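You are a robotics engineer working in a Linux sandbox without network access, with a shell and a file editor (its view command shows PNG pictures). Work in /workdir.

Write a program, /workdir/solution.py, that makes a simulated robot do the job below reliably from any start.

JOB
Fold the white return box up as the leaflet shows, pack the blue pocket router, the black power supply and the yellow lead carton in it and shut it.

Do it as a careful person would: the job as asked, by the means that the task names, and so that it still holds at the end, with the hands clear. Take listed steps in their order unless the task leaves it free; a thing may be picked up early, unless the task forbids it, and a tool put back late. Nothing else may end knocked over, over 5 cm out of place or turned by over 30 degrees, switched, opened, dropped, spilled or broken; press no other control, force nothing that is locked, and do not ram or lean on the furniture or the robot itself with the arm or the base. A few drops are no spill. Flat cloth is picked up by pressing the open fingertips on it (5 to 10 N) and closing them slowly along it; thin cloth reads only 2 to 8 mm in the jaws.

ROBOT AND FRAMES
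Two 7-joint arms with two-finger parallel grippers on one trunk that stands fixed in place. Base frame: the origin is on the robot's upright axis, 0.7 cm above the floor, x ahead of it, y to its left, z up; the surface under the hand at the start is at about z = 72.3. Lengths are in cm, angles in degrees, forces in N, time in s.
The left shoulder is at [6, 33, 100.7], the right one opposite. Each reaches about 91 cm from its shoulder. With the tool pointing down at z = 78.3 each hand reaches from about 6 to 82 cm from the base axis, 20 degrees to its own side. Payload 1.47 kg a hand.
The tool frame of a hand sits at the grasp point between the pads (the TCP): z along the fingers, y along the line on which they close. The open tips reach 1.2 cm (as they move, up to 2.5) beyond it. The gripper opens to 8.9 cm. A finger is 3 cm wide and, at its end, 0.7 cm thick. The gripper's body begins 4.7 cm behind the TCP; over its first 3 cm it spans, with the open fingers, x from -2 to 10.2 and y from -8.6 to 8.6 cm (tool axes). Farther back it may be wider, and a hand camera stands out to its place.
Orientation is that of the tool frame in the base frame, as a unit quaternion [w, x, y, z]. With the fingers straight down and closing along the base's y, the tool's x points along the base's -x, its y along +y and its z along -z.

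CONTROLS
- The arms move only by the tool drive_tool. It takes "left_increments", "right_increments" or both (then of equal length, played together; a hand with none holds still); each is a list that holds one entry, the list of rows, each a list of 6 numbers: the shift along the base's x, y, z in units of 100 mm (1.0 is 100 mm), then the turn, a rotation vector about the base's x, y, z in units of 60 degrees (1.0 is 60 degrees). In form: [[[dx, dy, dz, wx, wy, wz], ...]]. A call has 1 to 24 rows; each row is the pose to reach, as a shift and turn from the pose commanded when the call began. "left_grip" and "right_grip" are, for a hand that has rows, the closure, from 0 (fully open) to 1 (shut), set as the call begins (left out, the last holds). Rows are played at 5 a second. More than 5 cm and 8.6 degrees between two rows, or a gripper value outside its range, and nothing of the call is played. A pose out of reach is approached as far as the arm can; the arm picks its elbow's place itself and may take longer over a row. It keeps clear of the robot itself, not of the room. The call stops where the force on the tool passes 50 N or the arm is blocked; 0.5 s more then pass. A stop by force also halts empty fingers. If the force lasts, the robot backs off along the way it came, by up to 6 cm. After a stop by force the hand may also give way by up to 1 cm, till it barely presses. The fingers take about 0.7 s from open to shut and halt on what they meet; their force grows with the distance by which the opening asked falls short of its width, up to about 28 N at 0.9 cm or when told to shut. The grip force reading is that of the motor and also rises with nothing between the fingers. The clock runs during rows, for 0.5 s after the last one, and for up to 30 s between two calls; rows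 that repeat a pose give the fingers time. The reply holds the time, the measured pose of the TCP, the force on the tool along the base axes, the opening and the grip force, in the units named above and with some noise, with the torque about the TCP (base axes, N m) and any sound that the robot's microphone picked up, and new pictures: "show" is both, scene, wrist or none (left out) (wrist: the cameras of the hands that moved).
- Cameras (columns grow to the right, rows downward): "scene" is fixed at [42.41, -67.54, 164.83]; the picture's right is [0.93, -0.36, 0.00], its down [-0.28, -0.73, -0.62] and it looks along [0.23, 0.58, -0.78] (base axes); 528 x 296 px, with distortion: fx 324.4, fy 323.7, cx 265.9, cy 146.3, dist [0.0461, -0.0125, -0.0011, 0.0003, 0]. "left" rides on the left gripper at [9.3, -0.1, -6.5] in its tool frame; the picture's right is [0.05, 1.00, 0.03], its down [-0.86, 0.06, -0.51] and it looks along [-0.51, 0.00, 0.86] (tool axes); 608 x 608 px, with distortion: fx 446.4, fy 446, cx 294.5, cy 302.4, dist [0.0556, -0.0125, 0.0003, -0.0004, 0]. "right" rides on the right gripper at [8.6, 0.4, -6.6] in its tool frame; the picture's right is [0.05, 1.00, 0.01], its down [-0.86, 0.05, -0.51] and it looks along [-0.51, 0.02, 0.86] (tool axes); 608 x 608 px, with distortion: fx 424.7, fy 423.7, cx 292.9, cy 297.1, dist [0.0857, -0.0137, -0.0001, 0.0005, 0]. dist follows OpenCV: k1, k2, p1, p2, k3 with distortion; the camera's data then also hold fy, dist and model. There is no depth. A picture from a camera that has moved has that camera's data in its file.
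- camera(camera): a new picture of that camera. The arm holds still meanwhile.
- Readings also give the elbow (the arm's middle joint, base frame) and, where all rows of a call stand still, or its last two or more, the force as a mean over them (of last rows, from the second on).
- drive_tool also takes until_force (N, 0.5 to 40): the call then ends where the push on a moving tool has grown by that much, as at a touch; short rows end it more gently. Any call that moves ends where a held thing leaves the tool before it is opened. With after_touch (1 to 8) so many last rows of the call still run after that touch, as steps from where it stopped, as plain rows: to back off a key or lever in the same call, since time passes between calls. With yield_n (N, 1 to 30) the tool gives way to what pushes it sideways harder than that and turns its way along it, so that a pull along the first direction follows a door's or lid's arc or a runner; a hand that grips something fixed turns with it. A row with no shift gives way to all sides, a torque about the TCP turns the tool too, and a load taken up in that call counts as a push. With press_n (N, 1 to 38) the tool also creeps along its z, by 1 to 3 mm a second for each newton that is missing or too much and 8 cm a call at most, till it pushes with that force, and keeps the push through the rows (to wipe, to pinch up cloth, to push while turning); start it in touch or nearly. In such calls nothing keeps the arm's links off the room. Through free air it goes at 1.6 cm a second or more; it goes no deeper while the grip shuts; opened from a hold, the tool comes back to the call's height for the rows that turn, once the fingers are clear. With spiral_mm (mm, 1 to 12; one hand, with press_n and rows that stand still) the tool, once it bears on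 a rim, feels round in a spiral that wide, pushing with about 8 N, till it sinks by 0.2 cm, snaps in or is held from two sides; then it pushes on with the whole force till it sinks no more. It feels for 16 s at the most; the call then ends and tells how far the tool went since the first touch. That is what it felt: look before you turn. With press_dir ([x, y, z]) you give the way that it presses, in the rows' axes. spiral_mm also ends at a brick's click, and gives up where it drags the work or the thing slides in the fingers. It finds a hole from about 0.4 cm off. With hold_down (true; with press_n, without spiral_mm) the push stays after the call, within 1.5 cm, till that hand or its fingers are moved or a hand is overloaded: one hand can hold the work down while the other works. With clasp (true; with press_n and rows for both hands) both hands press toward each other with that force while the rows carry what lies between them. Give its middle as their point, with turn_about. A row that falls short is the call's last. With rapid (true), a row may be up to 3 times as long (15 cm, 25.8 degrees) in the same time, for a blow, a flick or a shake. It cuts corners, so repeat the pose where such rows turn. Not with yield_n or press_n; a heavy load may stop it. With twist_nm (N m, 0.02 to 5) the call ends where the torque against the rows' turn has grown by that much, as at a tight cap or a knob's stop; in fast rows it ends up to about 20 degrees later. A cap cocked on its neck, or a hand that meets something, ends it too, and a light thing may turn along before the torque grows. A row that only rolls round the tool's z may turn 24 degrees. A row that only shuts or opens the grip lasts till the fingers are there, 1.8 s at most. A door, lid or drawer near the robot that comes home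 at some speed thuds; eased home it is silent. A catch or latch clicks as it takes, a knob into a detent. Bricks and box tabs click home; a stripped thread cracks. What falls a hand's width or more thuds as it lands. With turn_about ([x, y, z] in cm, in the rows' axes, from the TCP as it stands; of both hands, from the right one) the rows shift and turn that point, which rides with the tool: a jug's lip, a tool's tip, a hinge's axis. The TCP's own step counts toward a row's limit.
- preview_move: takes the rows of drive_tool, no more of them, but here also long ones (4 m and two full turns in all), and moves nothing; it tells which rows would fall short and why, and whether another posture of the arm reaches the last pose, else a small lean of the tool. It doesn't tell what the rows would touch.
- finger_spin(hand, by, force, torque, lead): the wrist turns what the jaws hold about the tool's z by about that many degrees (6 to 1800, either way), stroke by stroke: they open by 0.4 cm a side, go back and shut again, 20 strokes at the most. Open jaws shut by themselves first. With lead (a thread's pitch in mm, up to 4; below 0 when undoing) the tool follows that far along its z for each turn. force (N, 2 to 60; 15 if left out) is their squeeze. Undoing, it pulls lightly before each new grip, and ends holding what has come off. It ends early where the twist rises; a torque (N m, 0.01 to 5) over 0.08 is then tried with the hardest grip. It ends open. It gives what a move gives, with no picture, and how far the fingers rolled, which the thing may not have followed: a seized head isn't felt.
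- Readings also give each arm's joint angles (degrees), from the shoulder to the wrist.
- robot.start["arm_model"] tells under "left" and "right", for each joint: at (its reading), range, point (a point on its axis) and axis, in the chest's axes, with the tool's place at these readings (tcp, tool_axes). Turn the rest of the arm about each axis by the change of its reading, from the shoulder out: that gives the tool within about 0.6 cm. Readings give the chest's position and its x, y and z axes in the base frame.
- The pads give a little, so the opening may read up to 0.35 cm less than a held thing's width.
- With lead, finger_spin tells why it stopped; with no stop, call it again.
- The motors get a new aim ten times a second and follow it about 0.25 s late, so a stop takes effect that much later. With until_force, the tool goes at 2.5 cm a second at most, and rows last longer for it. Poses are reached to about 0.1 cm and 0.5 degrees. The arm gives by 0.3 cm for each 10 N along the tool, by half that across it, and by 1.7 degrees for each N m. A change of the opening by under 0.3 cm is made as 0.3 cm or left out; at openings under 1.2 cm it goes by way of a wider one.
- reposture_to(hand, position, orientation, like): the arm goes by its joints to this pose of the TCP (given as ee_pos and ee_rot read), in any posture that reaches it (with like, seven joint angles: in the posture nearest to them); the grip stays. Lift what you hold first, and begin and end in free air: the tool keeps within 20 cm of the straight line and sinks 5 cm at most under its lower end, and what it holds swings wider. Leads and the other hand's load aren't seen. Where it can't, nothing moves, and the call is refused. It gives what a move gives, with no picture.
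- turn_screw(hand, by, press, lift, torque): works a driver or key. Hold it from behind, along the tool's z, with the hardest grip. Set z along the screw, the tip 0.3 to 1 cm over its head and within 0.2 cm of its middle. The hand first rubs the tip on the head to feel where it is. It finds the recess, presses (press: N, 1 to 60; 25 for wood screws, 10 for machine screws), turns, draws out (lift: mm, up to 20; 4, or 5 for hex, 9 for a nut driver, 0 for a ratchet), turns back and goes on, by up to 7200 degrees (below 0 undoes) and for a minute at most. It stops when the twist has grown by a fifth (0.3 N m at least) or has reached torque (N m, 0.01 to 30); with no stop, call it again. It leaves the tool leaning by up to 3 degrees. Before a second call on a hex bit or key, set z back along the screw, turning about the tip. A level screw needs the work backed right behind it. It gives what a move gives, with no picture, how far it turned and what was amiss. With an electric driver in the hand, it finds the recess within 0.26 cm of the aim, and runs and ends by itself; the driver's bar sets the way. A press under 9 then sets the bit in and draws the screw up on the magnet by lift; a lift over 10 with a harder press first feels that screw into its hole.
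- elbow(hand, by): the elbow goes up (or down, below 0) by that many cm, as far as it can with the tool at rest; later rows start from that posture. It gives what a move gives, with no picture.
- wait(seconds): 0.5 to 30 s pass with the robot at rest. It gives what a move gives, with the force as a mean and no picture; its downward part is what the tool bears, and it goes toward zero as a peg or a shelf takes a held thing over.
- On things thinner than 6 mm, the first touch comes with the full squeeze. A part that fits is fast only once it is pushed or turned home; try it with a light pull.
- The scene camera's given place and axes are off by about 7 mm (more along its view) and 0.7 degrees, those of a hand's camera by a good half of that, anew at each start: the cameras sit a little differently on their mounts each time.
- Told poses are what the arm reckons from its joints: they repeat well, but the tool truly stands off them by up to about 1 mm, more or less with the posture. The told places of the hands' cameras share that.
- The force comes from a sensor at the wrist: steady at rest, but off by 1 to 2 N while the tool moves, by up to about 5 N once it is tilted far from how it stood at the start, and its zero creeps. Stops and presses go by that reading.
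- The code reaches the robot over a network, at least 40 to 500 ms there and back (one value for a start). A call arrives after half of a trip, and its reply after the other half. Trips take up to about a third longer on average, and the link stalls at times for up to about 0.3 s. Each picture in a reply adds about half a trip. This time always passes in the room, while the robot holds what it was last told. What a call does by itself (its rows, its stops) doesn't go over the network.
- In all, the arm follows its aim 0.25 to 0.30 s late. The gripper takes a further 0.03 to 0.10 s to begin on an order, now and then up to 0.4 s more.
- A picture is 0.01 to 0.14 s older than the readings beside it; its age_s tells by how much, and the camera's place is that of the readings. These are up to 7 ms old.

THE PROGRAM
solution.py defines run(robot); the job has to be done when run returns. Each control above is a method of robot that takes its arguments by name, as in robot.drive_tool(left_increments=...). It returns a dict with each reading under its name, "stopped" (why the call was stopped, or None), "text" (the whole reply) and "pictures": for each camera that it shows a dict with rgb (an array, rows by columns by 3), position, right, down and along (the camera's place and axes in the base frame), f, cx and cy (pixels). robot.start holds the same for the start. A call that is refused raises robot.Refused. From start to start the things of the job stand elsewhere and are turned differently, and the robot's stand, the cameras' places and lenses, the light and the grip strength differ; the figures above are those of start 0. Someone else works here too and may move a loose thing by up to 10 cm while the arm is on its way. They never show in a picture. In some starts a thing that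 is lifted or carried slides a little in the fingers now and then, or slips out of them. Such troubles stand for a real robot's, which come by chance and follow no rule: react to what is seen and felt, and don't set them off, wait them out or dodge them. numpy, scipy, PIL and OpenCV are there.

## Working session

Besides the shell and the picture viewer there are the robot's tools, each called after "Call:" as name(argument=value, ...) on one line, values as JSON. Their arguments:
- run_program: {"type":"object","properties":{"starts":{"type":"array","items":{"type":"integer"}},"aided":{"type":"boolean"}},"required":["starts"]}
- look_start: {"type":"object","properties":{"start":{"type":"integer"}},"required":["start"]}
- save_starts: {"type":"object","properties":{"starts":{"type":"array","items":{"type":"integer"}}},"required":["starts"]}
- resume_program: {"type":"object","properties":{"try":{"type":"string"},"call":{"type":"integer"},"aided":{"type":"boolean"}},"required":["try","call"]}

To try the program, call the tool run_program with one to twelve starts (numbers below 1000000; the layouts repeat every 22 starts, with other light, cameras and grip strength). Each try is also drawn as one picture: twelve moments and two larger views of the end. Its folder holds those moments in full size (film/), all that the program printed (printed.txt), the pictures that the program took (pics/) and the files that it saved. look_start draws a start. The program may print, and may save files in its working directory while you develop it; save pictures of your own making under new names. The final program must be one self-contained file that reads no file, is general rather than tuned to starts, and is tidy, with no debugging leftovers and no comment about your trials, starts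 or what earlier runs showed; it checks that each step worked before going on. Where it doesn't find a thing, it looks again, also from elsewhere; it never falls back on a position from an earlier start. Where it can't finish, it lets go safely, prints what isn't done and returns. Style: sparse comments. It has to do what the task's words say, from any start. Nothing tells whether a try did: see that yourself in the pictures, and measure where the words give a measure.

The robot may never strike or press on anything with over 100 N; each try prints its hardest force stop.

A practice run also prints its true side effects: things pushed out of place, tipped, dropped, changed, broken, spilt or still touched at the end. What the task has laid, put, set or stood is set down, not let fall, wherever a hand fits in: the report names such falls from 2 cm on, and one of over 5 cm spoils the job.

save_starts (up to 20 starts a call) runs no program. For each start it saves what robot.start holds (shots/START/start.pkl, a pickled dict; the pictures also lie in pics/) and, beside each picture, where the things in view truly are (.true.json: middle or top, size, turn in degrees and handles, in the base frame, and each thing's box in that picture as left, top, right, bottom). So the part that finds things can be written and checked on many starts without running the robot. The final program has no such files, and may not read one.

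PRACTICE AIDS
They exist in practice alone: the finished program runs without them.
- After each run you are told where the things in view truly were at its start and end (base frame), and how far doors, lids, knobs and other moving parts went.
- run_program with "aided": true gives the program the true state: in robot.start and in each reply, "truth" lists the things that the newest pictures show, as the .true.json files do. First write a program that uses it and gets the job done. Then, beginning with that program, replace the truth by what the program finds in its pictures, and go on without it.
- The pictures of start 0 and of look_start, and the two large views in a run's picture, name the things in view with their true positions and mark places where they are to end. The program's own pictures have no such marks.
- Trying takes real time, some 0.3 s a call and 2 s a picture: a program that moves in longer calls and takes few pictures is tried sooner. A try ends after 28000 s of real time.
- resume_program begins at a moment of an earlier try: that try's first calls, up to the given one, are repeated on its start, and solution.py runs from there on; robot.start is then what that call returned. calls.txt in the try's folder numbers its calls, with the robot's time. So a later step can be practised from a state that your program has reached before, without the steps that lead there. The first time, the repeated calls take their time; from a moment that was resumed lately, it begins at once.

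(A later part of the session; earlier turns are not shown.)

```bash
cd /workdir && sed -n 1,300p job.py
```

```text
Way = namedtuple('Way', 'point turn contact force', defaults=(END, None))
CAMERA_EDGE, BACK_EDGE = END + 1.5 * X, END - 1.5 * X
CARD = .3
TABLE_HEIGHT = 73
PLACE = {'x': 2, 'y': 2, 'yaw': 5}
TRAY = dict.fromkeys(['front', 'top', 'inner', ('side', 1), ('side', -1), ('front ear', 1), ('front ear', -1)], 90)

ROCKED_OR_NOT = [{'base': a * rocked, 'back': a * (1 - rocked), 'lid': 2 - 2 * rocked} for rocked in (0, 1) for a in range(14, 50, 2)]


def tries(most, done, complaint):
    """Counts attempts until something is done."""
    attempt = 0
    while not done():
        if attempt == most:
            raise Failed(complaint)
        yield attempt
        attempt += 1


def arc(hinge, out, angle, radius, turn, contact, inward=0, onward=0):
    """A finger on the underside of a panel that stands at this angle, pushing toward its hinge and round it."""
    c, s = cs(angle)
    along, normal = c * out + s * Z, c * Z - s * out
    return Way(hinge + radius * along - CARD / 2 * normal, turn, contact, onward * normal - inward * along)


def on_inner_wall(front, angle, radius, turn, contact, inward=0, onward=0):
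    (c, s), (c2, s2) = cs(front), cs(front + min(90, .75 * angle))
    hinge = PANELS['front'][1] + 4.7 * vec(0, -c, s) + .7 * vec(0, -c2, s2)
    return arc(hinge, -Y, front + angle, radius, turn, contact, inward, onward)


def corner_angle(a, b, opposite):
    return np.degrees(np.arccos((a * a + b * b - opposite * opposite) / (2 * a * b)))


def angles(name, low, high, step=5):
    return [{name: angle} for angle in range(low, high + 1, step)]


def on_lid(back, angle, radius, turn, onward=0):
    (c, s), (c2, s2) = cs(back), cs(back + angle)
    normal = vec(0, -s2, c2)
    hinge = PANELS['back'][1] + 4.7 * vec(0, c, s) - (abs(normal @ turn) @ (1.5, .47, 0)) * normal
    return arc(hinge, Y, back + angle, radius, turn, END, 0, onward)


class Bench:
    """Looks and moves in the box's frame. The fore hand works at the front wall, the rear hand at the lid."""

    def __init__(self, robot):
        self.hands = Hands(robot)
        self.mounts = {h: np.zeros(6) for h in SIDE}
        self.box = Box(z=TABLE_HEIGHT)
        self.edge = self.fore = self.rear = self.held = None
        self.white, self.locked, self.guesses = {}, {}, []

    def view(self, h, picture=None):
        return View(h, picture or self.hands.picture(h), self.mounts[h], self.hands.pose(h), self.hands.opening(h))

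    def pose(self, h, way):
        axes = self.box.frame()[1]
        flip = np.diag([1, SIDE[self.rear], 1])
        turn = axes @ way.turn @ flip
        pose = self.box.to_base(way.point) - turn @ flip @ way.contact, turn
        return pose if way.force is None else self.hands.pressing(h, pose, axes @ way.force)

    def at(self, h, contact=END):
        position, turn = self.hands.pose(h)
        return self.box.from_base(position + turn @ (contact * (1, SIDE[self.rear], 1)))

    def felt(self, h):
        return self.hands.force(h) @ self.box.frame()[1]

    def go(self, h, *ways, **options):
        """Moves one hand; the other, if it holds the box, braces against the push."""
        goals = {h: [self.pose(h, way) for way in ways]}
        if self.held and self.held[0] != h:
            other, hold = self.held
            pushes = [0 if way.force is None else np.clip(.6 * way.force, -8.5, 8.5) * (1, 1, 0) for way in ways]
            goals[other] = [self.pose(other, hold._replace(force=hold.force - push)) for push in pushes]
        return self.hands.move(goals, **options)

    def go_both(self, fore, rear, **options):
        return self.hands.move({h: [self.pose(h, way) for way in ways] for h, ways in ((self.fore, fore), (self.rear, rear))},
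                               **options)

    def rise(self, h, height, step=2.5):
        position, turn = self.hands.aim[h]
        short = self.box['z'] + height - (position + turn @ END)[2]
        if short > 0:
            self.hands.move({h: [self.hands.arm[h].within_reach((position + share * short * Z, turn)) for share in (.5, 1)]}, step=step)

    def outward(self, h, lean=0):
        azimuth = 90 if h == self.rear else -90
        return down(azimuth, azimuth, lean)

    def hold(self, h, u, v, force=32, lean=25, start=9):
        """Pins the box to the table with a fingertip, and sees that it still lies where it did."""
        way = Way(vec(u, v, CARD), self.outward(h, lean), CAMERA_EDGE)
        self.go(h, way._replace(point=(u, v, start)), step=3, rest=1)
        if start > 2 and self.go(h, way._replace(point=(u, v, 1.2)), step=.5, until_force=5):
            raise Failed('the holding hand met something on its way down')
        self.go(h, way._replace(point=(u, v, 1.2)), rest=1)
        self.hands.tare(h)
        self.held = h, way._replace(force=-force * Z)
        self.go(h, way, self.held[1], step=.4, rest=2)
        self.look()
        if self.felt(h)[2] < force / 3 or norm(self.held[1].point - way.point) > 1.5:
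            raise Failed('the holding hand missed the box')

    def release(self, height=9):
        if self.held:
            (h, way), self.held = self.held, None
            self.go(h, way._replace(force=None), step=.5)
            self.rise(h, height, 1.5)

    def measure(self, box, views):
        box = likeliest(fit_box(box, views, PLACE, (2., 1.2, .6))[0], views, self.guesses or [{}])
        creases = {name: 12 for name in PANELS if box[name] and name not in self.locked}
        return fit_box(box, views, {**PLACE, **creases}, (.8, .5, .35, .25))

    def look(self, rear=27):
        """Measures the box anew, starting from the likeliest of the guesses at its crease angles."""
        spots = {self.fore: (0, -12, 17 + self.box['base'] / 5), self.rear: (0, rear, 17 if self.box['back'] + self.box['base'] < 10 else 22)}
        free = [h for h in SIDE if not (self.held and self.held[0] == h)]
        for h in free:
            self.rise(h, spots[h][2] - 6)
        self.hands.move({h: [self.pose(h, Way(spots[h], self.outward(h)))] for h in free}, grip=1, rest=2)
        views = [self.view(h) for h in SIDE]
        old = self.box
        box, share = self.measure(old, views)
        if share < .6:
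            moved, its_share = self.measure(search_near(old, [view for view in views if view.name in free]), views)
            if its_share > share + .15:
                box, share = moved, its_share
        self.share = share
        if share < .35:
            raise Failed('the box does not look as it should')
        self.box, self.guesses = box, []
        if self.held:
            h, way = self.held
            self.held = h, way._replace(point=box.from_base(old.to_base(way.point)), turn=box.frame()[1].T @ old.frame()[1] @ way.turn)
        return views


class Folder(Bench):
    def survey(self):
        """Finds the blank and the table's edge, and trues the cameras up on the blank."""
        hands = self.hands
        views = [self.view(h, hands.last['pictures'].get(h)) for h in SIDE]
        for h, s in SIDE.items():
            hands.elbow_up(h, (vec(55, 38 * s, 113), down(90 * s, -90 * s, 12)))
        hands.move({h: [hands.aim[h]] for h in SIDE}, grip=1, rest=3)
        views += [self.view(h) for h in SIDE]
        loose = {'x': 3, 'y': 3, 'z': 1, 'yaw': 5}
        box = fit_box(search_blank(views, TABLE_HEIGHT), views, loose, calibrate=True)[0]
        middle = np.minimum(box.to_base(8 * Y), (56, 99, 99))
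        for ahead, aside, height, camera in ((0, 18, 20, 90), (6, 14, 22, 10)):
            hands.move({h: [(middle + vec(ahead, aside * s, height), down(camera * s))] for h, s in SIDE.items()}, rest=2)
            views += [self.view(h) for h in SIDE]
        self.box, share = fit_box(box, views, loose, calibrate=True)
        if share < .5:
            raise Failed('the flat box was not found')
        self.rear, self.fore = ('left', 'right') if cs(self.box['yaw'])[1] > 0 else ('right', 'left')
        self.edge = find_table_edge(views[2:], self.box['z'])
        hands.move({h: [(middle + vec(0, 20 * s, 20), down(90 * s))] for h, s in SIDE.items()})
        self.feel_height()
        self.box = fit_box(self.box, views, PLACE, (.6, .4, .25), calibrate=True)[0]
        self.edge = find_table_edge(views[2:], self.box['z'])
        self.white = {h: np.median(np.concatenate([card_colour(view, self.box) for view in views if view.name == h]), 0)
                      for h in SIDE}
        box = self.box
        self.look()
        if self.box.apart(box) > 1:
            raise Failed('the box was moved while it was measured')
        return views

    def depth(self, point):
        return (point - self.edge[0]) @ self.edge[1]

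    def spare(self, h, point):
        return self.hands.arm[h].spare_reach((point + END, down(0)))

    def feel_height(self):
        h = self.fore
        point = max((self.box.to_base((u, v, CARD)) for u in (-6, 0) for v in (-6, 0, 6)),
                    key=lambda p: min(self.spare(h, p), self.depth(p)))
        turn = down(90 * SIDE[h])
        self.hands.move({h: [(point + END + z * Z, turn) for z in (8, 1.8)]}, rest=2)
        if not self.hands.move({h: [(point + END - 1.8 * Z, turn)]}, step=.15, until_force=3):
            raise Failed('the flat box was not felt')
        touch = self.hands.pose(h)[0]
        self.hands.move({h: [(touch + .6 * Z, turn)]}, rest=2)
        self.hands.tare(h)
        self.hands.move({h: [(touch, turn), self.hands.pressing(h, (touch, turn), -7 * Z)]}, step=.3, rest=2)
        self.box['z'] = self.hands.pose(h)[0][2] - TIP - CARD + .02
        self.rise(h, 8)

    def working_place(self):
        """Square to the table's edge and within reach, the near flaps either over the edge or well clear of it."""
        corner, inward = self.edge
        side = SIDE[self.rear]
        now = self.depth(self.box.to_base(0 * Z))
        depths = [min(now + .5, 20)] if now > 16 and corner[0] < 33 else np.arange(11, 5.9, -.5)
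        for depth in depths:
            x, y, z = corner + depth * inward + (-9 * side - depth * inward[1]) * np.cross(Z, inward)
            box = Box(x=x, y=y, z=z, yaw=heading(inward) + 90 * side)
            if min(self.spare(h, box.to_base(p)) for h, p in ((self.fore, (16, 0, 0)), (self.rear, (14, 12, 0)))) > 1.2:
                break
        return box

    def drag_path(self, goal, steps=8):
        middle, end = self.box.to_base(7 * Y), goal.to_base(7 * Y)
        path = []
        for t in np.linspace(0, 1, steps + 1):
            yaw = self.box['yaw'] + t * wrap(goal['yaw'] - self.box['yaw'])
            x, y, _ = middle + t * (end - middle) - 7 * rot(Z, yaw) @ X
            path.append(self.box.changed({'x': x, 'y': y, 'yaw': yaw}))
        return path

    def drag(self, goal):
        """Slides the flat blank under two fingertips."""
        path = self.drag_path(goal)
        tracks = {}
        for h, vs in ((self.fore, range(-15, 1, 3)), (self.rear, range(29, 16, -3))):
            def merit(spot):
                points = [box.to_base(spot) for box in path]
                return min(4, *[min(self.spare(h, p), self.depth(p) - 1) for p in points]) + .03 * abs(spot[1] - 7) - .01 * abs(spot[0])
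            spot = max(((u, v, CARD) for u in (-6, -3, 0, 3, 6) for v in vs), key=merit)
            turn = down(90 * SIDE[h], 90 * SIDE[h], 5)
            tracks[h] = [(box.to_base(spot) - turn @ CAMERA_EDGE, turn) for box in path]
        self.hands.move({h: [(track[0][0] + z * Z, track[0][1]) for z in (8, 1)] for h, track in tracks.items()})
        self.hands.move({h: [self.hands.pressing(h, track[0], -8 * Z)] for h, track in tracks.items()}, step=.4, rest=1)
        self.hands.move({h: [self.hands.pressing(h, b, 2.8 * (b[0] - a[0]) / (norm(b[0] - a[0]) + .01) - 8 * Z)
                             for a, b in zip(track, track[1:])] for h, track in tracks.items()}, step=.8, rest=2)
        self.hands.move({h: [(self.hands.pose(h)[0] + 2 * Z, track[-1][1])] for h, track in tracks.items()}, step=1)
        self.box = goal

    def catch_edge(self, h, edge, out, turn, contact):
        """Sets a fingertip on the table beside a cut edge and slides it against that edge. Tells where it is."""
        def way(point, force=None):
            return Way(point, turn, contact, force)

        self.go(h, way(edge + .8 * out + 8 * Z), way(edge + .8 * out + Z), rest=2)
        self.hands.tare(h)
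        for z in (-.2, -.4, -.6):
            self.go(h, way(edge + .8 * out + z * Z), step=.4, rest=2)
            if self.felt(h)[2] > 3 or self.at(h, contact)[2] < -.25:
                break
        on_table = self.felt(h)[2] > 3
        edge = edge + .1 * out + self.at(h, contact)[2] * Z
        for _ in range(4):
            glide, push = self.pose(h, way(edge, (-2 * Z - out) * on_table)), self.pose(h, way(edge, -2 * Z * on_table - 6 * out))
            push[0][2] = min(glide[0][2], push[0][2])
            self.hands.move({h: [glide, push]}, step=.3, rest=2)
            edge = edge + out * ((self.at(h, contact) - edge) @ out)
            if self.felt(h) @ out > .55 * self.felt(h)[2] + 2:
                break
        self.go(h, way(edge, -6 * out - 7 * Z * on_table), step=.3, rest=2)
        return edge + out * ((self.at(h, contact) - edge) @ out)

    def prise(self, h, hinge, out, length, turn, contact, top=45, inward=19, onward=6):
        """Lifts a flat panel by friction on its cut edge, until it stays a little off the table."""
        edge = hinge * (1, 1, 0) + length * out
        hinge = hinge + self.catch_edge(h, edge, out, turn, contact) - edge
        self.go(h, *[arc(hinge, out, a, length, turn, contact, min(inward, 9 + .7 * a), onward * min(1, a / 17))
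                     for a in (0, 2, 4, 6, 9, 12, 15, *range(20, top + 1, 5))], rest=2)
        self.go(h, arc(hinge, out, top - 15, length, turn, contact, 8), arc(hinge + 1.5 * out, out, top - 18, length, turn, contact), step=.5)

    def fold(self, h, name, hinge, length, turn, contact, top, push, dwell):
        """Folds a side, wing or flap far enough over for it to spring back to where it belongs."""
        out, flat = PANELS[name][2], self.box[name] < 15
        if flat and self.depth(self.box.to_base(hinge + length * out)) < -1.2:
            start, ramp, height, shoulder = -2, 22, .5, 0
        else:
            start, ramp, height, shoulder = np.clip(self.box[name] - 2, 85 / length, 80), 0, 1.3, .5 * bool(contact[1])
            if flat:
                self.prise(h, hinge, out, length, rot(np.cross(out, Z), 1) @ down(split_turn(turn)[0]), contact)

        def on_edge(a, gap=0, inward=0, onward=0):
            early = np.interp(a, (35, 85), (1, 0))
            return arc(hinge + (gap + early * shoulder) * out, out, a, length, rot(np.cross(Z, out), early * ramp) @ turn,
                       contact - (.6 + early * (height - .6)) * Z, inward, onward)

        entry = on_edge(start, 1.4)
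        if self.at(h)[2] > 5:
            self.go(h, entry._replace(point=entry.point * (1, 1, 0) + 9 * Z))
        self.go(h, entry, step=2, rest=2)
        self.go(h, *[on_edge(a, 0, 8 - .07 * a, min(4, .2 * (a - start))) for a in (start, *np.arange(start + 5, 88, 10), 90)],
                step=1, rest=2)
        over = [arc(hinge, out, a, length - .75, turn, contact, 0, 3) for a in np.arange(100, top, 10)]
        self.go(h, *over, arc(hinge, out, top, length - .8, turn, contact, 0, push), rest=2)
        self.hands.wait(dwell)
        self.go(h, *[arc(hinge, out, a, length - .5, turn, contact) for a in np.arange(top - 15, 85, -15)],
                arc(hinge, out, 80, length + .3, turn, contact), arc(hinge, out, 85, length + 4, turn, contact))

    def fold_sides(self):
        for s in (1, -1):
```

```bash
cd /workdir && sed -n 300,570p job.py
```

```text
        for s in (1, -1):
            name = 'side', s
            for attempt in tries(5, lambda: self.box[name] > 81, 'a side does not stay up'):
                self.hold(self.rear, -3 * s, 3)
                self.guesses = angles(name, 0, 110)
                self.fold(self.fore, name, PANELS[name][1], 4.7, down(-90), END + .47 * s * Y, 150 + 3 * attempt, 8 + 2 * attempt, 18)
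                self.release()
                self.box.update({name: 86, ('front ear', s): -11, ('back ear', s): -11})
                self.look()

    def fold_ear(self, end, s):
        name = end + ' ear', s
        _, hinge, out, _ = PANELS[name]
        h = self.fore if end == 'front' else self.rear

        def way(a, z=.9, gap=0):
            c, sine = cs(a)
            along, normal = c * out - s * sine * X, s * c * X + sine * out
            turn = down(heading(out) + np.clip(wrap(heading(normal) - heading(out)), -48, 48))
            reach = max(abs(normal @ turn) @ (1.5, .47, 0), abs(normal @ turn) @ (.85, 1.25, 0))
            return Way(vec(10.15 * s, hinge[1], z) + 4 * along + (reach + CARD / 2 + gap) * normal, turn)

        for attempt in tries(4, lambda: self.box[name] > 70, 'an ear does not stay in'):
            start = max(self.box[name] - 10, 0)
            self.guesses = angles(name, -15, 125)
            self.go(h, way(start, 9, 2.3), way(start, 5.5, 2.3))
            self.go(h, way(start, .9, 2.3), step=1.2)
            self.go(h, *[way(a) for a in (*np.arange(start, 155, 12), 158 + 3 * attempt)], step=1.5, rest=2 + 15 * attempt)
            self.go(h, way(135), way(115), way(95), way(75), way(65), way(65, 9))
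            self.box[name] = 84
            self.look(rear=13)

    def fold_ears(self):
        for end, h, v in (('front', self.rear, 5.5), ('back', self.fore, -5)):
            if min(self.box[end + ' ear', s] for s in (1, -1)) <= 70:
                self.hold(h, 0, v, 25)
                for s in (1, -1):
                    self.fold_ear(end, s)
                self.release()
                self.look()

    def raise_front(self):
        h, turn = self.fore, down(-90)
        if self.box['front'] > 30:
            leaning, contact = down(-90, -90, 30), BACK_EDGE - Z
            ways = [arc(PANELS['front'][1], -Y, a, 4.85, leaning, contact, 0, 2) for a in range(42, 91, 6)]
            self.go(h, *[Way(ways[0].point + (0, -1.5, z), leaning, contact) for z in (7, 0)], step=2)
            self.go(h, *ways, Way((0, -8.3, 4.9), leaning, BACK_EDGE, 2 * Y), Way((0, -7.8, 5.7), leaning, BACK_EDGE, 2 * Y),
                    Way((0, -7.9, 5.55), leaning, END, vec(0, 3, -5)), Way((0, -7.8, 5.3), down(-90, -90, 10), END, vec(0, 2, -14)), step=.5)
            return
        front, bend = self.box['front'], self.box['top'] + self.box['inner']
        leaning, contact = down(-90, -90, 12), BACK_EDGE - Z
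        entry = on_inner_wall(front, bend, 4.55, leaning, contact)
        self.go(h, *[entry._replace(point=entry.point + (0, -1.2, z)) for z in (7, 0)], step=2)
        steps = [(front, bend, 12, 3, 0), (3, 28, 12, 3, 1), (10, 38, 12, 3, 2), (20, 48, 9, 2, 2), (30, 48, 6, 2, 2), (40, 48, 3, 2, 2)]
        self.go(h, *[on_inner_wall(a, b, 4.55, down(-90, -90, lean), contact, inward, onward)
                     for a, b, lean, inward, onward in steps if 2 * a + b >= 2 * front + bend], step=.6)
        self.go(h, *[on_inner_wall(a, 50, 3.55, turn, BACK_EDGE, 0, 2) for a in (50, 60, 70, 80, 86)], rest=2)
        self.go(h, *[on_inner_wall(89, a, radius, turn, BACK_EDGE, 0, push) for a, radius, push in
                     ((50, 2.5, 3), (50, 1.4, 4), (60, 1.2, 7), (70, 1.2, 9), (80, 1.2, 10), (90, 1.2, 10))], step=.3)

    def roll_inner_wall(self):
        h, turn = self.fore, down(-90, 90, 1)
        self.go(h, Way((0, -7.75, 5), down(-90), END, vec(0, 3, -24)), step=.3, rest=3)
        peek(self,'pressed')
        bend = 85 + .85 * self.box['inner']
        self.go(h, on_inner_wall(90, bend, 0, turn, CAMERA_EDGE),
                *[on_inner_wall(90, max(a, bend), radius, turn, CAMERA_EDGE, 0, 4) for a, radius in
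                  ((0, 2), (105, 2.6), (120, 3.4), (135, 3.6), (145, 3.8), (153, 4.2))], step=.5)

    def tuck_inner_wall(self):
        """Its tabs scrape over the floor of the box, so the finger lifts as it pushes, until it gets no farther."""
        h, turn = self.fore, down(-90, 90, 1)
        for push in (18, 22, 26):
            self.go(h, Way((0, -5.4, .9), turn, CAMERA_EDGE), Way((0, -5.4, .36), turn, CAMERA_EDGE, -4 * Y), step=.2, rest=2)
            for z in (.36, .42, .5, .58, .66, .75, .85, 1., 1.2):
                v = self.at(h, CAMERA_EDGE)[1]
                way = Way((0, v - .1, z), turn, CAMERA_EDGE)
                self.go(h, way._replace(force=push * vec(0, -1, .35 if v > -6.9 else 0)), step=.2, rest=2)
                peek(self)
                if -6.9 > self.at(h, CAMERA_EDGE)[1] > v - .06:
                    self.go(h, way._replace(force=vec(0, -14, -6)), way, step=.15)
                    return

    def click_tabs(self):
        h, turn = self.fore, down(-90)
        for u in (0, 5.6, -5.6):
            self.go(h, Way((u, -7.8, 8), turn), Way((u, -7.8, 5.8), turn), step=2, rest=1)
            peek(self,'tucked')
            self.hands.tare(h)
            self.go(h, Way((u, -7.8, 5.05), turn, END, vec(0, 6, -26)), step=.3, rest=3)
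            firm = self.felt(h)[2] > 14
            self.go(h, Way((u, -7.8, 6), turn), step=.6)
            if not firm:
                return
            if self.hands.heard.count('click') > 1:
                self.locked, self.guesses = TRAY, []
                self.box.update(TRAY)
                return

    def fold_front(self):
        """Raises the front wall, rolls its top and inner wall over the ears and clicks the tabs home."""
        h, turn = self.fore, down(-90)
        for _ in tries(5, lambda: self.locked, 'the front wall does not click home'):
            self.hold(self.rear, 0, 6.5, 29, 25)
            if 2 * self.box['front'] + self.box['top'] + self.box['inner'] < 17:
                self.guesses, self.hands.heard = angles('top', 0, 40), ''
                self.prise(h, PANELS['top'][1], -Y, 5.22, turn, BACK_EDGE, 60, 14, 4)
            else:
                self.guesses = [TRAY] + [{'front': a, 'top': b, 'inner': c}
                                         for a in range(0, 70, 10) for b, c in ((20, 0), (30, 10), (50, 30), (35, 65))]
                if self.box['front'] < 80:
                    self.raise_front()
                    peek(self,'raised')
                    self.roll_inner_wall()
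                else:
                    self.go(h, Way((0, -3.5, 9), turn), Way((0, -3.5, 1.2), turn), step=2)
                self.tuck_inner_wall()
                self.go(h, *[Way(p, turn) for p in ((0, -3, 2), (0, -1, 6), (0, -1, 9))], step=1.5)
                self.click_tabs()
            self.release()
            self.look()

    def lid_slope(self):
        return self.box['back'] + .76 * self.box['lid']

    def loosen_back(self, top):
        """Tips the tray up while the back wall is pinned, so that this crease gives before the lid's does."""
        def way(a, gap=0, push=0):
            return arc(PANELS['back'][1], -Y, a + 8, 16.6 + gap, down(-90, -90, 20), BACK_EDGE, push)

        self.hold(self.rear, 0, 10.8, 30, 28)
        self.guesses = angles('back', 0, 30, 2)
        self.go(self.fore, way(20, 4), way(0, 1), step=2)
        self.go(self.fore, way(0, 0, 9), step=.4, rest=1)
        self.go(self.fore, *[way(a, 0, 9) for a in range(4, top + 1, 4)], rest=4)
        peek(self,'tipped',self.rear)
        self.go(self.fore, *[way(a, 0, 7) for a in range(top, 19, -4)], way(20, .5), way(20, 3))
        self.release()
        self.look()

    def lift_lid(self, radius):
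        """Gets the rear hand under the sloping lid's far edge and pushes it upright."""
        h, hinge, start = self.rear, PANELS['back'][1], self.lid_slope()
        turn, contact = down(90, 90, 33), BACK_EDGE - np.interp(start, (7, 12), (1, 2)) * Z
        self.go(h, Way((0, 36, 24), turn))
        if start < 55:
            self.go(h, *[arc(hinge, Y, start, radius + gap, turn, contact) for gap in (6, 2)])
            self.go(h, arc(hinge, Y, start, radius + .1, turn, contact, 2), step=.5)
            self.go(h, *[arc(hinge, Y, a, radius, turn, BACK_EDGE - min(a / 6, 2) * Z, 2, 1) for a in np.arange(start, 58, 5)], rest=2)
        else:
            self.go(h, on_lid(40, 8, 15, turn))
        self.go(h, *[on_lid(a, 8, 13, turn, 1) for a in range(54, 91, 6)], rest=2)

    def raise_back(self):
        for attempt in tries(3, lambda: self.lid_slope() > 7, 'the lid does not come off the table'):
            self.loosen_back(56 + 4 * attempt)
        for attempt in range(3):
            self.hold(self.fore, 0, -3, 15, 15)
            self.guesses = [{'back': a, 'lid': b} for a in range(6, 50, 3) for b in (2, 10, 20, 30)]
            self.lift_lid(20 + 3.8 * cs(self.box['flap'])[0])
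            peek(self,'upright')
            self.hands.wait(1 + 9 * attempt)
            self.go(self.rear, *[on_lid(a, 0, radius, down(90, 90, 33)) for a, radius in
                                 ((95, 14), (87, 14), (79, 14), (71, 14), (65, 22), (50, 23), (35, 24), (30, 27))])
            self.release()
            self.box.update({'back': 33, 'lid': 4})
            self.look()
            if self.lid_slope() > 18:
                return
        raise Failed('the back wall does not stay up')

    @contextmanager
    def lid_pinned(self, u, v):
        """Rocks the box back onto its lid, so that the wings and the flap can be folded on the table."""
        turn = self.outward(self.fore, 20)
        self.go_both([Way((u, 8, 17), turn, CAMERA_EDGE), Way((u, v, 14), turn, CAMERA_EDGE)], [Way((0, 34, 22), down(90))] * 2)
        self.go(self.fore, Way((u, v, 1.2), turn, CAMERA_EDGE), step=1)
        self.box.update({'base': self.box['base'] + self.box['back'] - 2, 'back': 0, 'lid': 0})
        try:
            self.hold(self.fore, u, v, lean=20, start=1.2)
            yield
            self.go(self.rear, Way((0, 35, 24), down(90)))
            self.release(2)
            self.go(self.fore, Way((u, v - 1, 8), turn, CAMERA_EDGE), Way((u, 12, 18), turn, CAMERA_EDGE), step=1.5)
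        finally:
            self.guesses = ROCKED_OR_NOT
        self.look()

    def rock_forward(self):
        h, turn = self.fore, down(-90)
        for _ in tries(3, lambda: self.box['base'] < 5, 'the box does not stand on its bottom'):
            self.guesses = ROCKED_OR_NOT
            self.go(h, *[arc(PANELS['back'][1], -Y, a + 17.5, 16.7, turn, END) for a in np.linspace(self.box['base'] + 10, 1.5, 20)], rest=4)
            self.look()

    def fold_wings(self):
        for s in (1, -1):
            name = 'wing', s
            if self.box[name] > 88:
                continue
            with self.lid_pinned(-3 * s, 18):
                for attempt in tries(5, lambda: self.box[name] > 88, 'a wing does not stay up'):
                    self.guesses = angles(name, 0, 120)
                    self.fold(self.rear, name, PANELS[name][1] + 22 * Y, 3.9, down(90), END - .47 * s * Y, 171, 4, .5 + 5 * attempt)
                    self.box[name] = 92
                    self.look()

    def fold_flap(self):
        """The flap is folded less than square: its spring against the front wall keeps the lid shut."""
        top = 122
        with self.lid_pinned(0, 17):
            for _ in tries(5, lambda: self.box['flap'] > 57, 'the flap does not stay up'):
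                top += 1.3 * (66 - self.box['flap']) * (self.box['flap'] > 35)
                self.guesses = angles('flap', 0, 100)
                self.fold(self.rear, 'flap', PANELS['flap'][1], 3.8, down(90, 90, 1), BACK_EDGE, min(top, 170), 4, .5)
                self.look()

    def lead_flap_in(self):
        """The fore hand holds the front wall down and rocks upright on it, which bends the flap in behind the wall."""
        def guard(lean):
            c, s = cs(.35 * lean)
            return Way(vec(0, -8.3, 5), down(-90, -90, lean), END - .2 * X, 20 * vec(0, s, -c))

        def resting_on_guard(lean, height):
            """The lid's and the flap's angle when the flap's edge lies this high on the guarding finger."""
            way = guard(lean)
            _, v, z = way.point + way.turn @ (BACK_EDGE - height * Z - way.contact) - (0, 8.05, 4.95)
            span = np.hypot(v, z)
            return heading((z, -v)) - corner_angle(15.3, span, 3.8), 180 - corner_angle(15.3, 3.8, span)

        h, turn = self.rear, down(90, 90, 33)
        loose = guard(40)._replace(force=None)
        self.go(self.fore, loose._replace(point=(0, -9, 10)), loose._replace(point=(0, -8.4, 5.6)), step=2, rest=2)
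        self.hands.tare(self.fore)
        self.go(self.fore, loose, guard(40), step=.4, rest=2)
        if self.felt(self.fore)[2] < 7:
            raise Failed('the holding hand missed the front wall')
        self.lift_lid(20.05)
        self.go(h, *[on_lid(90, a, 13 - .04 * a, turn, 1) for a in range(16, 53, 6)], rest=2)
        self.hands.tare(h)
        height = min(np.arange(1.5, 3.3, .1), key=lambda z: abs(resting_on_guard(40, z)[1] - self.box['flap']))
        steps = [(resting_on_guard(lean, height)[0], lean) for lean in (40, 32, 24, 15, 6)]
        for a, lean in ((60, 40), *steps, (72, 6), (77, 6), (81, 6)):
            self.go_both([guard(lean)], [on_lid(90, a, 10.5, turn, 2)], step=1, rest=2)
            peek(self)
            if norm(self.felt(h)) > 18:
                self.go(h, *[on_lid(90, a, 10.5, turn) for a in (60, 45, 30, 15)], Way((0, 24, 22), turn))
                raise Failed('the lid jams')
        self.go(self.fore, *[Way(p, guard(6).turn) for p in ((0, -8.5, 5.4), (0, -11, 5.6), (0, -17, 10))], step=1)

    def shut_lid(self):
        h, turn = self.rear, down(90, 90, 33)
        for _ in tries(3, lambda: self.box['back'] + self.box['lid'] > 177, 'the lid does not stay shut'):
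            self.guesses = ([{'back': a, 'lid': b} for a in range(25, 90, 5) for b in range(0, a, 5)]
                            + [{'back': 89, 'lid': b} for b in range(70, 97, 2)])
            if self.box['back'] + self.box['lid'] < 167:
                self.lead_flap_in()
            else:
                self.go_both([Way((0, -20, 17), down(-90))] * 2, [Way((0, 0, 16), turn), on_lid(90, 75, 10.5, turn)])
            for a, push in ((86, 2), (90, 3), (92, 6)):
                self.go(h, on_lid(90, a, 10.5, turn, push), step=.4, rest=2)
            self.hands.wait(20)
            self.go(h, Way((0, -2, 10), turn), Way((0, 6, 16), turn), step=1)
            self.hands.wait(5)
            self.box.update({'back': 88, 'lid': 94, ('back ear', 1): 90, ('back ear', -1): 90})
            self.look()
```

```bash
cd /workdir && cat pack.py dev.py off.py ed.py
```

```text
OVERVIEWS = (20, 28), (12, 44), (26, 44), (24, 14), (4, 24)
TABLE_GRID = np.arange(15, 105.), np.arange(-70, 71.)


def closure(opening):
    return 1 - opening / 8.9


def tip_length(opening):
    return np.sqrt(5.5 ** 2 - (opening / 2 - .9) ** 2) - 3


class Packer(Folder):
    def __init__(self, robot):
        super().__init__(robot)
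        self.things = things_to_pack()
        self.room, self.packed = None, []

    def notice(self, thing, views, around=None):
        found = [spot_thing(view, self.white[view.name], thing, self.edge, around) for view in views]
        best = max(filter(None, found), key=lambda match: match[0], default=None)
        if best:
            _, thing.at, thing.yaw, thing.size = best
        return bool(best)

    def overview(self, depth, y):
        """Both cameras look down from this far beyond the table's edge, leaning where the arms fall short."""
        for h in SIDE:
            self.rise(h, 18)
        x = self.edge[0][0] + depth
        turn = down(0, 180, 28 + 1.3 * max(x - 60, 0))
        self.hands.move({h: [(vec(min(x, 60), s * y, self.box['z'] + 35), turn)] for h, s in SIDE.items()}, grip=1, rest=2)
        return [self.view(h) for h in SIDE]

    def search(self, thing):
        if not any(self.notice(thing, self.overview(*place)) for place in OVERVIEWS):
            raise Failed(f'the {thing.name} was not found')

    def find_things(self):
        """Finds the three things, and maps how far each place on the table is from anything else that stands there."""
        views = self.survey()[2:] + self.overview(*OVERVIEWS[0]) + self.overview(*OVERVIEWS[1])
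        points = grid(*TABLE_GRID, self.box['z'])
        free = np.any([wood_seen(view, self.white[view.name], points, self.edge) for view in views], 0) | (self.depth(points) < 2)
        for panel in PANELS.values():
            free |= within(panel[3], self.box.from_base(points), 2)
        for thing in self.things:
            if not self.notice(thing, views):
                self.search(thing)
            free |= np.linalg.norm(points - thing.at, axis=-1) < 8
        free = cv2.morphologyEx(np.uint8(free), cv2.MORPH_CLOSE, np.ones((3, 3)))
        self.room = cv2.distanceTransform(free, cv2.DIST_L2, 5)

    def room_at(self, point):
        return self.room[tuple(int(np.clip(round(p - axis[0]), 0, len(axis) - 1)) for p, axis in zip(point, TABLE_GRID))]

    def hand_for(self, point):
        return max(SIDE, key=lambda h: self.spare(h, point))

    def over_lid(self, points, margin):
        u, v, _ = self.box.from_base(points).T
        return self.box['back'] > 10 and np.any((abs(u) < 10 + margin) & (v > 15 - margin) & (v < 28 + margin))

    def camera_for(self, h, point, yaw):
        """The better of the two ways to turn the hand, for the wrist's range and for the camera's room."""
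        bearing = heading(point - self.hands.arm[h].shoulder)

        def cost(azimuth):
            camera, roll = point + 10 * rot(Z, azimuth) @ X, abs(wrap(azimuth - bearing))
            return 100 * (roll > 160) + 30 * self.over_lid(camera, 4) - 3 * min(self.room_at(camera), 6) + roll / 60

        return min((yaw, yaw + 180), key=cost)

    def travel(self, h, pose, grip):
        """Takes an empty hand over the box to a pose, with the other hand out of its way."""
        other = 'left' if h == 'right' else 'right'
        height = 18 if self.box['back'] > 10 else 9
        for hand in SIDE:
            self.rise(hand, height)
        aside = vec(46, 34 * SIDE[other], self.box['z'] + 28), down(50 * SIDE[other])
        if norm(self.hands.aim[other][0] - aside[0]) > 1:
            self.hands.move({other: [aside]})
        above = np.maximum(pose[0], (-np.inf, -np.inf, self.box['z'] + height + TIP))
        self.hands.move({h: [self.hands.arm[h].within_reach((above, pose[1])), pose]}, grip=grip, rest=2)

    def seen_in_place(self, h, thing):
        at, yaw = thing.at, thing.yaw
        if not self.notice(thing, [self.view(h)], at):
            self.search(thing)
            return False
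        return norm(thing.at - at) < 2.5 and abs(wrap(thing.yaw - yaw, 180)) < 15

    def pull_closer(self, h, thing):
        """Hooks the shut fingers, leaning, behind a thing that is too far off for an upright grip."""
        arm = self.hands.arm[h]
        radial = rot(Z, heading(thing.at - arm.shoulder)) @ X

        def hook():
            k = max(range(4), key=lambda k: rot(Z, thing.yaw + 90 * k) @ X @ radial)
            away = rot(Z, thing.yaw + 90 * k) @ X
            tip = thing.at + (thing.size[k % 2] / 2 + 3.3) * away + .9 * Z
            for lean in range(10, 46, 2):
                turn = down(self.camera_for(h, thing.at, heading(away) + 90), heading(-radial), lean)
                if arm.spare_reach((tip - turn @ END + 6 * Z, turn)) > 1:
                    break
            return tip - turn @ END, turn, away

        position, turn, away = hook()
        self.travel(h, (position + 12 * Z - 8 * radial, turn), 1)
        if self.seen_in_place(h, thing):
            position, turn, away = hook()
            pull = (2.5 - self.spare(h, thing.at)) / (away @ radial)
            self.hands.move({h: [(position + 5 * Z, turn)]}, rest=1)
            if not self.hands.move({h: [(position, turn)]}, step=.5, until_force=5):
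                self.hands.move({h: [(position - (pull + 1.6) * away, turn)]}, step=.5, until_force=12)
                thing.at = thing.at - pull * away
            self.hands.move({h: [(self.hands.aim[h][0] + away + 8 * Z, turn)]})

    def squeeze(self, h, width):
        """Shuts the jaws step by step until something halts them."""
        for opening in np.arange(width + .5, width - 1.5, -.35):
            self.hands.move({h: [self.hands.aim[h]]}, grip=closure(opening), rest=2)
            if self.hands.opening(h) > opening + .15 and self.hands.last[h + '_gripper_force'] > 12:
                return self.hands.opening(h) < width + 1
        return False

    def pick(self, thing):
        for _ in range(10):
            h = self.hand_for(thing.at)
            if self.spare(h, thing.at) < .8:
                self.pull_closer(h, thing)
                continue
            camera = self.camera_for(h, thing.at, thing.yaw)
            self.travel(h, self.hands.arm[h].within_reach((thing.at + 13 * Z, down(camera))), 0)
            if not self.seen_in_place(h, thing):
                continue
            turn, width = down(camera + wrap(thing.yaw - camera, 180)), thing.size[1]
            grasp = thing.at + (.6 + tip_length(width)) * Z
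            self.hands.move({h: [(grasp + 3.2 * Z, turn)]}, grip=closure(width + 2.2), step=3, rest=1)
            if not self.hands.move({h: [(grasp, turn)]}, step=.4, until_force=4) and self.squeeze(h, width):
                return h
            self.hands.move({h: [self.hands.aim[h]]}, grip=closure(self.hands.opening(h) + 1.5), rest=2)
        raise Failed(f'the {thing.name} could not be picked up')

    def gripping(self, h):
        return self.hands.opening(h) > 1.5 and self.hands.last[h + '_gripper_force'] > 5

    def set_down(self, h, height):
        """Lowers a gripped thing until it touches, at about this height of the hand, and lets go of it."""
        position, turn = self.hands.aim[h]
        for z, step, force in ((height + .8, .5, 3), (height - .5, .12, 2)):
            if not self.gripping(h) or z < position[2] and self.hands.move({h: [(vec(*position[:2], z), turn)]}, step=step, until_force=force):
                break
        self.hands.move({h: [self.hands.aim[h]]}, grip=closure(self.hands.opening(h) + 1), rest=3)
        self.rise(h, 11, 1.5)

    def put(self, h, thing, place, camera, height):
        """Carries a gripped thing at this height and sets it down. Where there is no room for it, it goes back."""
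        def carry(a, b):
            poses = [(position + z * Z, turn) for (position, turn), z in ((a, height), (b, height), (b, min(height, 6.5)))]
            self.hands.move({h: [self.hands.arm[h].within_reach(pose) for pose in poses]}, step=2.5, rest=1)
            if not self.gripping(h):
                raise Failed(f'the {thing.name} slipped out')

        start = self.hands.aim[h]
        end = place + (start[0][2] - thing.at[2]) * Z, down(camera)
        carry(start, end)
        if self.hands.move({h: [(end[0] + 1.3 * Z, end[1])]}, step=.5, until_force=3) and self.gripping(h):
            carry(end, start)
            end = start
        self.set_down(h, end[0][2])
        thing.at, thing.yaw = vec(*end[0][:2], self.box['z']), split_turn(end[1])[0]
        self.hands.move({h: [self.hands.aim[h]]}, grip=0, rest=3)
        self.seen_in_place(h, thing)

    def in_the_way(self, points, goal, margin=0):
        def covers(box, v, half):
            return np.any(np.all(abs(box.from_base(points)[:, :2] - (0, v)) - margin < half, 1))

        return (covers(goal, 7.7, (21, 27.7)) or covers(goal, 7, (6, 32))
                or any(covers(box, 7, (16, 26.5)) for box in self.drag_path(goal)[1:]))

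    def parking_place(self, h, thing, goal):
        shape = thing.outline() - thing.at
        places = grid(np.arange(28, 76., 1.5), SIDE[h] * np.arange(10, 53., 1.5), self.box['z']).reshape(-1, 3)
        for place in sorted(places, key=lambda p: norm(p - thing.at)):
            if (self.depth(place) > 7 and self.room_at(place) > 9 and 4 < self.spare(h, place) < 42
                    and all(norm(place - other.at) > 11 for other in self.things if other is not thing)
                    and not self.in_the_way(place + shape, goal, 2.5)):
                return place
        raise Failed(f'there is no room to put the {thing.name} aside')

    def clear_table(self, goal, far_ones=False):
        def lies_well():
            return not self.in_the_way(thing.outline(), goal) and not (far_ones and self.spare(self.hand_for(thing.at), thing.at) < 1.5)

        for thing in sorted(self.things, key=lambda thing: -abs(thing.at[1])):
            for _ in tries(3, lies_well, f'the {thing.name} is in the way'):
                h = self.pick(thing)
                place = self.parking_place(h, thing, goal)
                self.put(h, thing, place, self.camera_for(h, place, thing.yaw), 3.3)

    def lay_out(self):
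        goal = self.working_place()
        self.clear_table(goal)
        self.look()
        for _ in tries(6, lambda: self.box.apart(goal) < .9, 'the flat box does not slide into reach'):
            self.drag(goal)
            self.look()
        self.clear_table(self.box, True)
        self.look()

    def lies_inside(self, thing):
        """Whether it is clear of the wings, the flap and the places of the things that are still to come."""
        u, v, _ = points = self.box.from_base(thing.outline()).T
        for other in self.things:
            half = other.size[::1 if other.across else -1] / 2 - .3
            if other is not thing and other.name not in self.packed and np.all(abs(points[:2].T - other.slot) < half, 1).any():
                return False
        return np.all(abs(u) < 9.1) and np.all(abs(v - .3) < 7.8)

    def pack(self):
        self.rock_forward()
        for thing in self.things:
            for _ in tries(4, lambda: thing.name in self.packed, f'the {thing.name} does not lie in the box'):
                h = self.pick(thing)
                place = self.box.to_base((*thing.slot, CARD))
                camera = heading(self.box.frame()[1] @ (X if thing.across else -Y))
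                self.put(h, thing, place, camera, 15 if self.over_lid(np.linspace(thing.at, place, 20), 9) else 6.5)
                self.rise(h, 18)
                self.look()
                if self.lies_inside(thing):
                    self.packed.append(thing.name)

    def let_go(self):
        """Sets down what is gripped and draws both hands back, the one that holds the box last."""
        order, self.held = sorted(SIDE, key=lambda h: bool(self.held) and self.held[0] == h), None
        for h in order:
            if self.gripping(h):
                self.set_down(h, self.box['z'] + 2.8)
            position, turn = self.hands.aim[h]
            if position[2] < self.box['z'] + 26:
                self.hands.move({h: [self.hands.arm[h].within_reach((position - 7 * turn[:, 2], turn))]}, step=1.5)
            self.rise(h, 18)

    def carry_out(self, step):
        """Tries a step a few times, letting go and looking again after each mishap."""
        for attempt in range(5):
            try:
                if attempt:
                    self.let_go()
                    if attempt == 4:
                        break
                    if self.room is not None:
                        self.look()
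                step()
                return True
            except (Failed, self.hands.robot.Refused) as trouble:
                print('Trouble:', trouble)
        return False


def run(robot):
    job = Packer(robot)
    steps = [('find the box and the three things', job.find_things), ('lay the box out', job.lay_out),
             ('fold the sides', job.fold_sides), ('fold the ears', job.fold_ears), ('fold the front wall', job.fold_front),
             ('raise the back wall', job.raise_back), ('fold the wings', job.fold_wings), ('fold the flap', job.fold_flap),
             ('pack the things', job.pack), ('shut the lid', job.shut_lid), ('draw the hands back', job.let_go)]
    while steps and job.carry_out(steps[0][1]):
        del steps[0]
    if steps:
        print('Not done:', ', '.join(what for what, _ in steps))
import pickle, sys, traceback, base64, zlib
np.set_printoptions(precision=2,suppress=True,linewidth=200)
_LOG={}; _S=dict(n=0,T={},looks=[],job=None)
def log(*a,f='log.txt'):
    if f not in _LOG: _LOG[f]=open(f,'w')
    print(*a,file=_LOG[f],flush=True)
import builtins
def print(*a,**k):
    if 'file' in k: return builtins.print(*a,**k)
    log('PRINT',_S['n'],*[str(x)[:150] for x in a]); _S['tr']=_S.get('tr',0)+1
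    if _S['tr']>=MAXTR: raise SystemError('enough')
MAXTR=2
def tr(r): return {t['name'].replace('white return box ',''):t for t in r.get('truth',[])}
TN={'front':'front wall','top':'wall top','inner':'inner wall','back':'back wall','lid':'lid','flap':'lid flap'}
def tname(job,n):
    if isinstance(n,str): return TN.get(n)
    return ('right ' if n[1]*SIDE[job.rear]>0 else 'left ')+{'wing':'lid wing'}.get(n[0],n[0])
def short(n): return n if isinstance(n,str) else n[0].replace('front ','f').replace('back ','b')+'+-'[n[1]<0]
class Spy:
    def __init__(s,robot): s.r=robot; s.start=robot.start; s.Refused=robot.Refused
    def __getattr__(s,k):
        def call(**a):
            r=getattr(s.r,k)(**a); _S['n']+=1; job=_S['job']
            if k=='camera': _S['T'].update(tr(r)); return r
            fr=[f for f in traceback.extract_stack() if f.name not in ('call','move','go','go_both','wait','traced')][-1]
            t=f"{_S['n']} {fr.name}:{fr.lineno}"
            if job is not None and job.rear:
                old=job.hands.last; job.hands.last=r
                for h,c in ((job.fore,'F'),(job.rear,'B')):
                    if h+'_increments' in a:
                        t+=f" {c}{job.at(h)}{np.round(job.felt(h),1)}"
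                        if h+'_grip' in a or r[h+'_gripper_width']>.2: t+=f" g{a.get(h+'_grip',-1):.2f} w{r[h+'_gripper_width']} {r[h+'_gripper_force']}"
                job.hands.last=old
            ex={q:str(v)[:100] for q,v in r.items() if v is not None and q!='t' and not q.startswith(('left_','right_','chest','text','truth','pictures','left joints','right joints','stops so far','stopped '))}
            log(t,ex or '',f='calls.log')
            if ex and 'as was asked' not in str(ex): log('  !',t,ex)
            return r
        return call
def state(job):
    return base64.b64encode(zlib.compress(pickle.dumps(dict(n=_S['n'],box=dict(job.box),held=job.held and (job.held[0],tuple(job.held[1])),aim=job.hands.aim,zero=job.hands.zero,
        things=[{k:v for k,v in vars(t).items() if k in('at','yaw','size')} for t in job.things],model=_S['model'],**{k:getattr(job,k) for k in ('mounts','edge','fore','rear','white','room','locked','packed')})))).decode()
def report(job,tag):
    T=_S['T']; b=job.box; t=f"{_S['n']} {tag} t{job.hands.last['t']:.0f} q{getattr(job,'share',0):.2f} ({b['x']:.1f},{b['y']:.1f},{b['yaw']:.1f})"
    if 'back wall' in T:
        t+=f" err{-b.from_base(np.array(T['back wall']['pivot']))+(0,8.15,.15)}"
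        for n in ('front wall',):
            if n in T: t+=f"{-b.from_base(np.array(T[n]['pivot']))[0]:.2f}"
    old=_S.setdefault('old',{}); n0=len(t)
    for n in PANELS:
        tv=T.get(tname(job,n),{}).get('now'); v=(round(b[n]),None if tv is None else round(tv)); o=old.get(n,(0,0))
        if abs(v[0]-o[0])>2 or (v[1] is not None and abs(v[1]-(o[1] or 0))>2): t+=f" {short(n)} {v[0]}"+('' if tv is None else f'/{v[1]}'); old[n]=v
    log(t,f='calls.log')
    if len(t)>n0 or tag!='hold' or job.share<.6: log(t)
def peek(job,tag='',cam=None):
    _S['T']={}; job.hands.picture(cam or job.fore); T=_S['T']; old=_S.setdefault('pk',{}); t=f"{_S['n']} {tag} "+' '.join(f"{job.at(h)}{np.round(job.felt(h))}" for h in (job.fore,job.rear))
    for n in PANELS:
        v=T.get(tname(job,n),{}).get('now')
        if v is not None and abs(v-old.get(n,job.box[n]))>1.5: old[n]=v; t+=f" {short(n)} {v:.0f}"
    log(t,f='log.txt' if tag else 'calls.log')
def trace(cls,name,after):
    f=getattr(cls,name)
    def traced(self,*a,**k):
        if name in('look',): _S['T']={}; before=dict(self.box)
        r=f(self,*a,**k); after(self,r,*a,**k)
        if name=='look':
            _S['looks'].append(dict(n=_S['n'],before=before,args=(a,k),after=dict(self.box),T=_S['T'],state=state(self),poses={h:(self.hands.pose(h),self.hands.opening(h)) for h in SIDE}))
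            pickle.dump(_S['looks'],open('looks.pkl','wb'))
        return r
    setattr(cls,name,traced)
def after_notice(job,r,thing,views,around=None,**k):
    t=_S['T'].get(thing.name); s=f"  {_S['n']} {thing.name[:5]} {r}"
    if r: s+=f" {thing.at[:2]} {thing.yaw:.0f} {thing.size}"
    if t and r: s+=f" err{(thing.at-t['centre'])[:2]} {wrap(thing.yaw-t['yaw']-90*(t['size'][1]>t['size'][0]),180):.0f}"
    elif t: s+=f" true {t['centre']}"
    log(s,f='log.txt' if not r or len(views)!=2 else 'calls.log')
trace(Bench,'look',lambda job,r,*a,**k:report(job,[f.name for f in traceback.extract_stack() if f.name not in('traced','<lambda>')][-1]))
trace(Folder,'survey',lambda job,r:(log('edge',job.edge[0],round(heading(job.edge[1]),1))))
trace(Packer,'notice',after_notice)
trace(Packer,'__init__',lambda job,r,robot:_S.update(job=job,model=robot.start['arm_model']))
def restore(robot,blob):
    d=pickle.loads(zlib.decompress(base64.b64decode(blob))); robot.start['arm_model']=d.pop('model'); robot.start.setdefault('chest position',[0,0,100.7])
    robot.start={**robot.start,**robot.r.wait(seconds=.5)}
    job=Packer(robot); _S['n']=d.pop('n')+1; job.box=Box(d.pop('box')); h=d.pop('held'); job.held=h and (h[0],Way(*h[1])); job.hands.aim=d.pop('aim'); job.hands.zero=d.pop('zero')
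    for t,v in zip(job.things,d.pop('things')): vars(t).update(v)
    vars(job).update(d)
    if not job.held: job.hands.aim={h:job.hands.pose(h) for h in SIDE}
    return job
_run=run
def run(robot):
    try:
        if 'BLOB' in globals(): resumed(restore(Spy(robot),BLOB))
        else: _run(Spy(robot))
    except Exception: log(traceback.format_exc()[-500:] if "enough" not in traceback.format_exc()[-30:] else "ABORT")
"offline access to the looks of a run"
import pickle,glob,json,zlib,base64,re,sys
exec(''.join(open(f'/workdir/{n}.py').read()+'\n' for n in ('core','vision','job','pack')))
np.set_printoptions(precision=2,suppress=True,linewidth=200)
TN={'front':'front wall','top':'wall top','inner':'inner wall','back':'back wall','lid':'lid','flap':'lid flap'}
def tname(rear,n):
    if isinstance(n,str): return TN.get(n)
    return ('right ' if n[1]*SIDE[rear]>0 else 'left ')+{'wing':'lid wing'}.get(n[0],n[0])
def load_pic(f):
    p=json.load(open(f[:-3]+'json')); p={k:np.array(v) if isinstance(v,list) else v for k,v in p.items()}; p['rgb']=cv2.imread(f)[...,::-1]; return p
class Run:
    def __init__(s,name):
        s.d=glob.glob(f'/workdir/runs/{name}*')[0] if '_' not in name else f'/workdir/runs/{name}'
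        s.L={l['n']:l for l in pickle.load(open(s.d+'/looks.pkl','rb'))}
        cams=[int(l.split()[0]) for l in open(s.d+'/calls.txt') if l.split()[0].isdigit() and 'camera' in l]
        fs=[f for f in sorted(glob.glob(s.d+'/pics/*.png'),key=lambda f:int(f.split('/')[-1].split('_')[0])) if '/000_' not in f]
        s.pic=dict(zip(cams[::-1],fs[::-1]))
    def look(s,n):
        l=s.L[n]; st=pickle.loads(zlib.decompress(base64.b64decode(l['state'])))
        views=[View(h,load_pic(s.pic[k]),st['mounts'][h],*l['poses'][h]) for h,k in (('left',n-1),('right',n))]
        box=Box(l['after']); true=box.changed({p:l['T'][tname(st['rear'],p)]['now'] for p in PANELS if tname(st['rear'],p) in l['T']})
        return views,box,true,st,l
def draw(view,box,im=None,col=(0,255,0),k=2,reach=.35):
    if im is None: im=cv2.resize(view.data['rgb'][...,::-1].copy(),None,fx=k,fy=k,interpolation=cv2.INTER_CUBIC)
    m=match_outline(box,view,reach)
    if m:
        for p,w in zip(m['pixels'],m['weight']): cv2.circle(im,tuple(np.int32((p+.5)*k)),2,col if w>.5 else (0,0,255),-1)
    return im
def sub(s,a,b,n=1):
    assert s.count(a)>=1,a
    return s.replace(a,b) if n==0 else s.replace(a,b,n)
def between(s,a,b,new):
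    i=s.index(a); j=s.index(b,i+1) if b else len(s)
    return s[:i]+new+s[j:]
```

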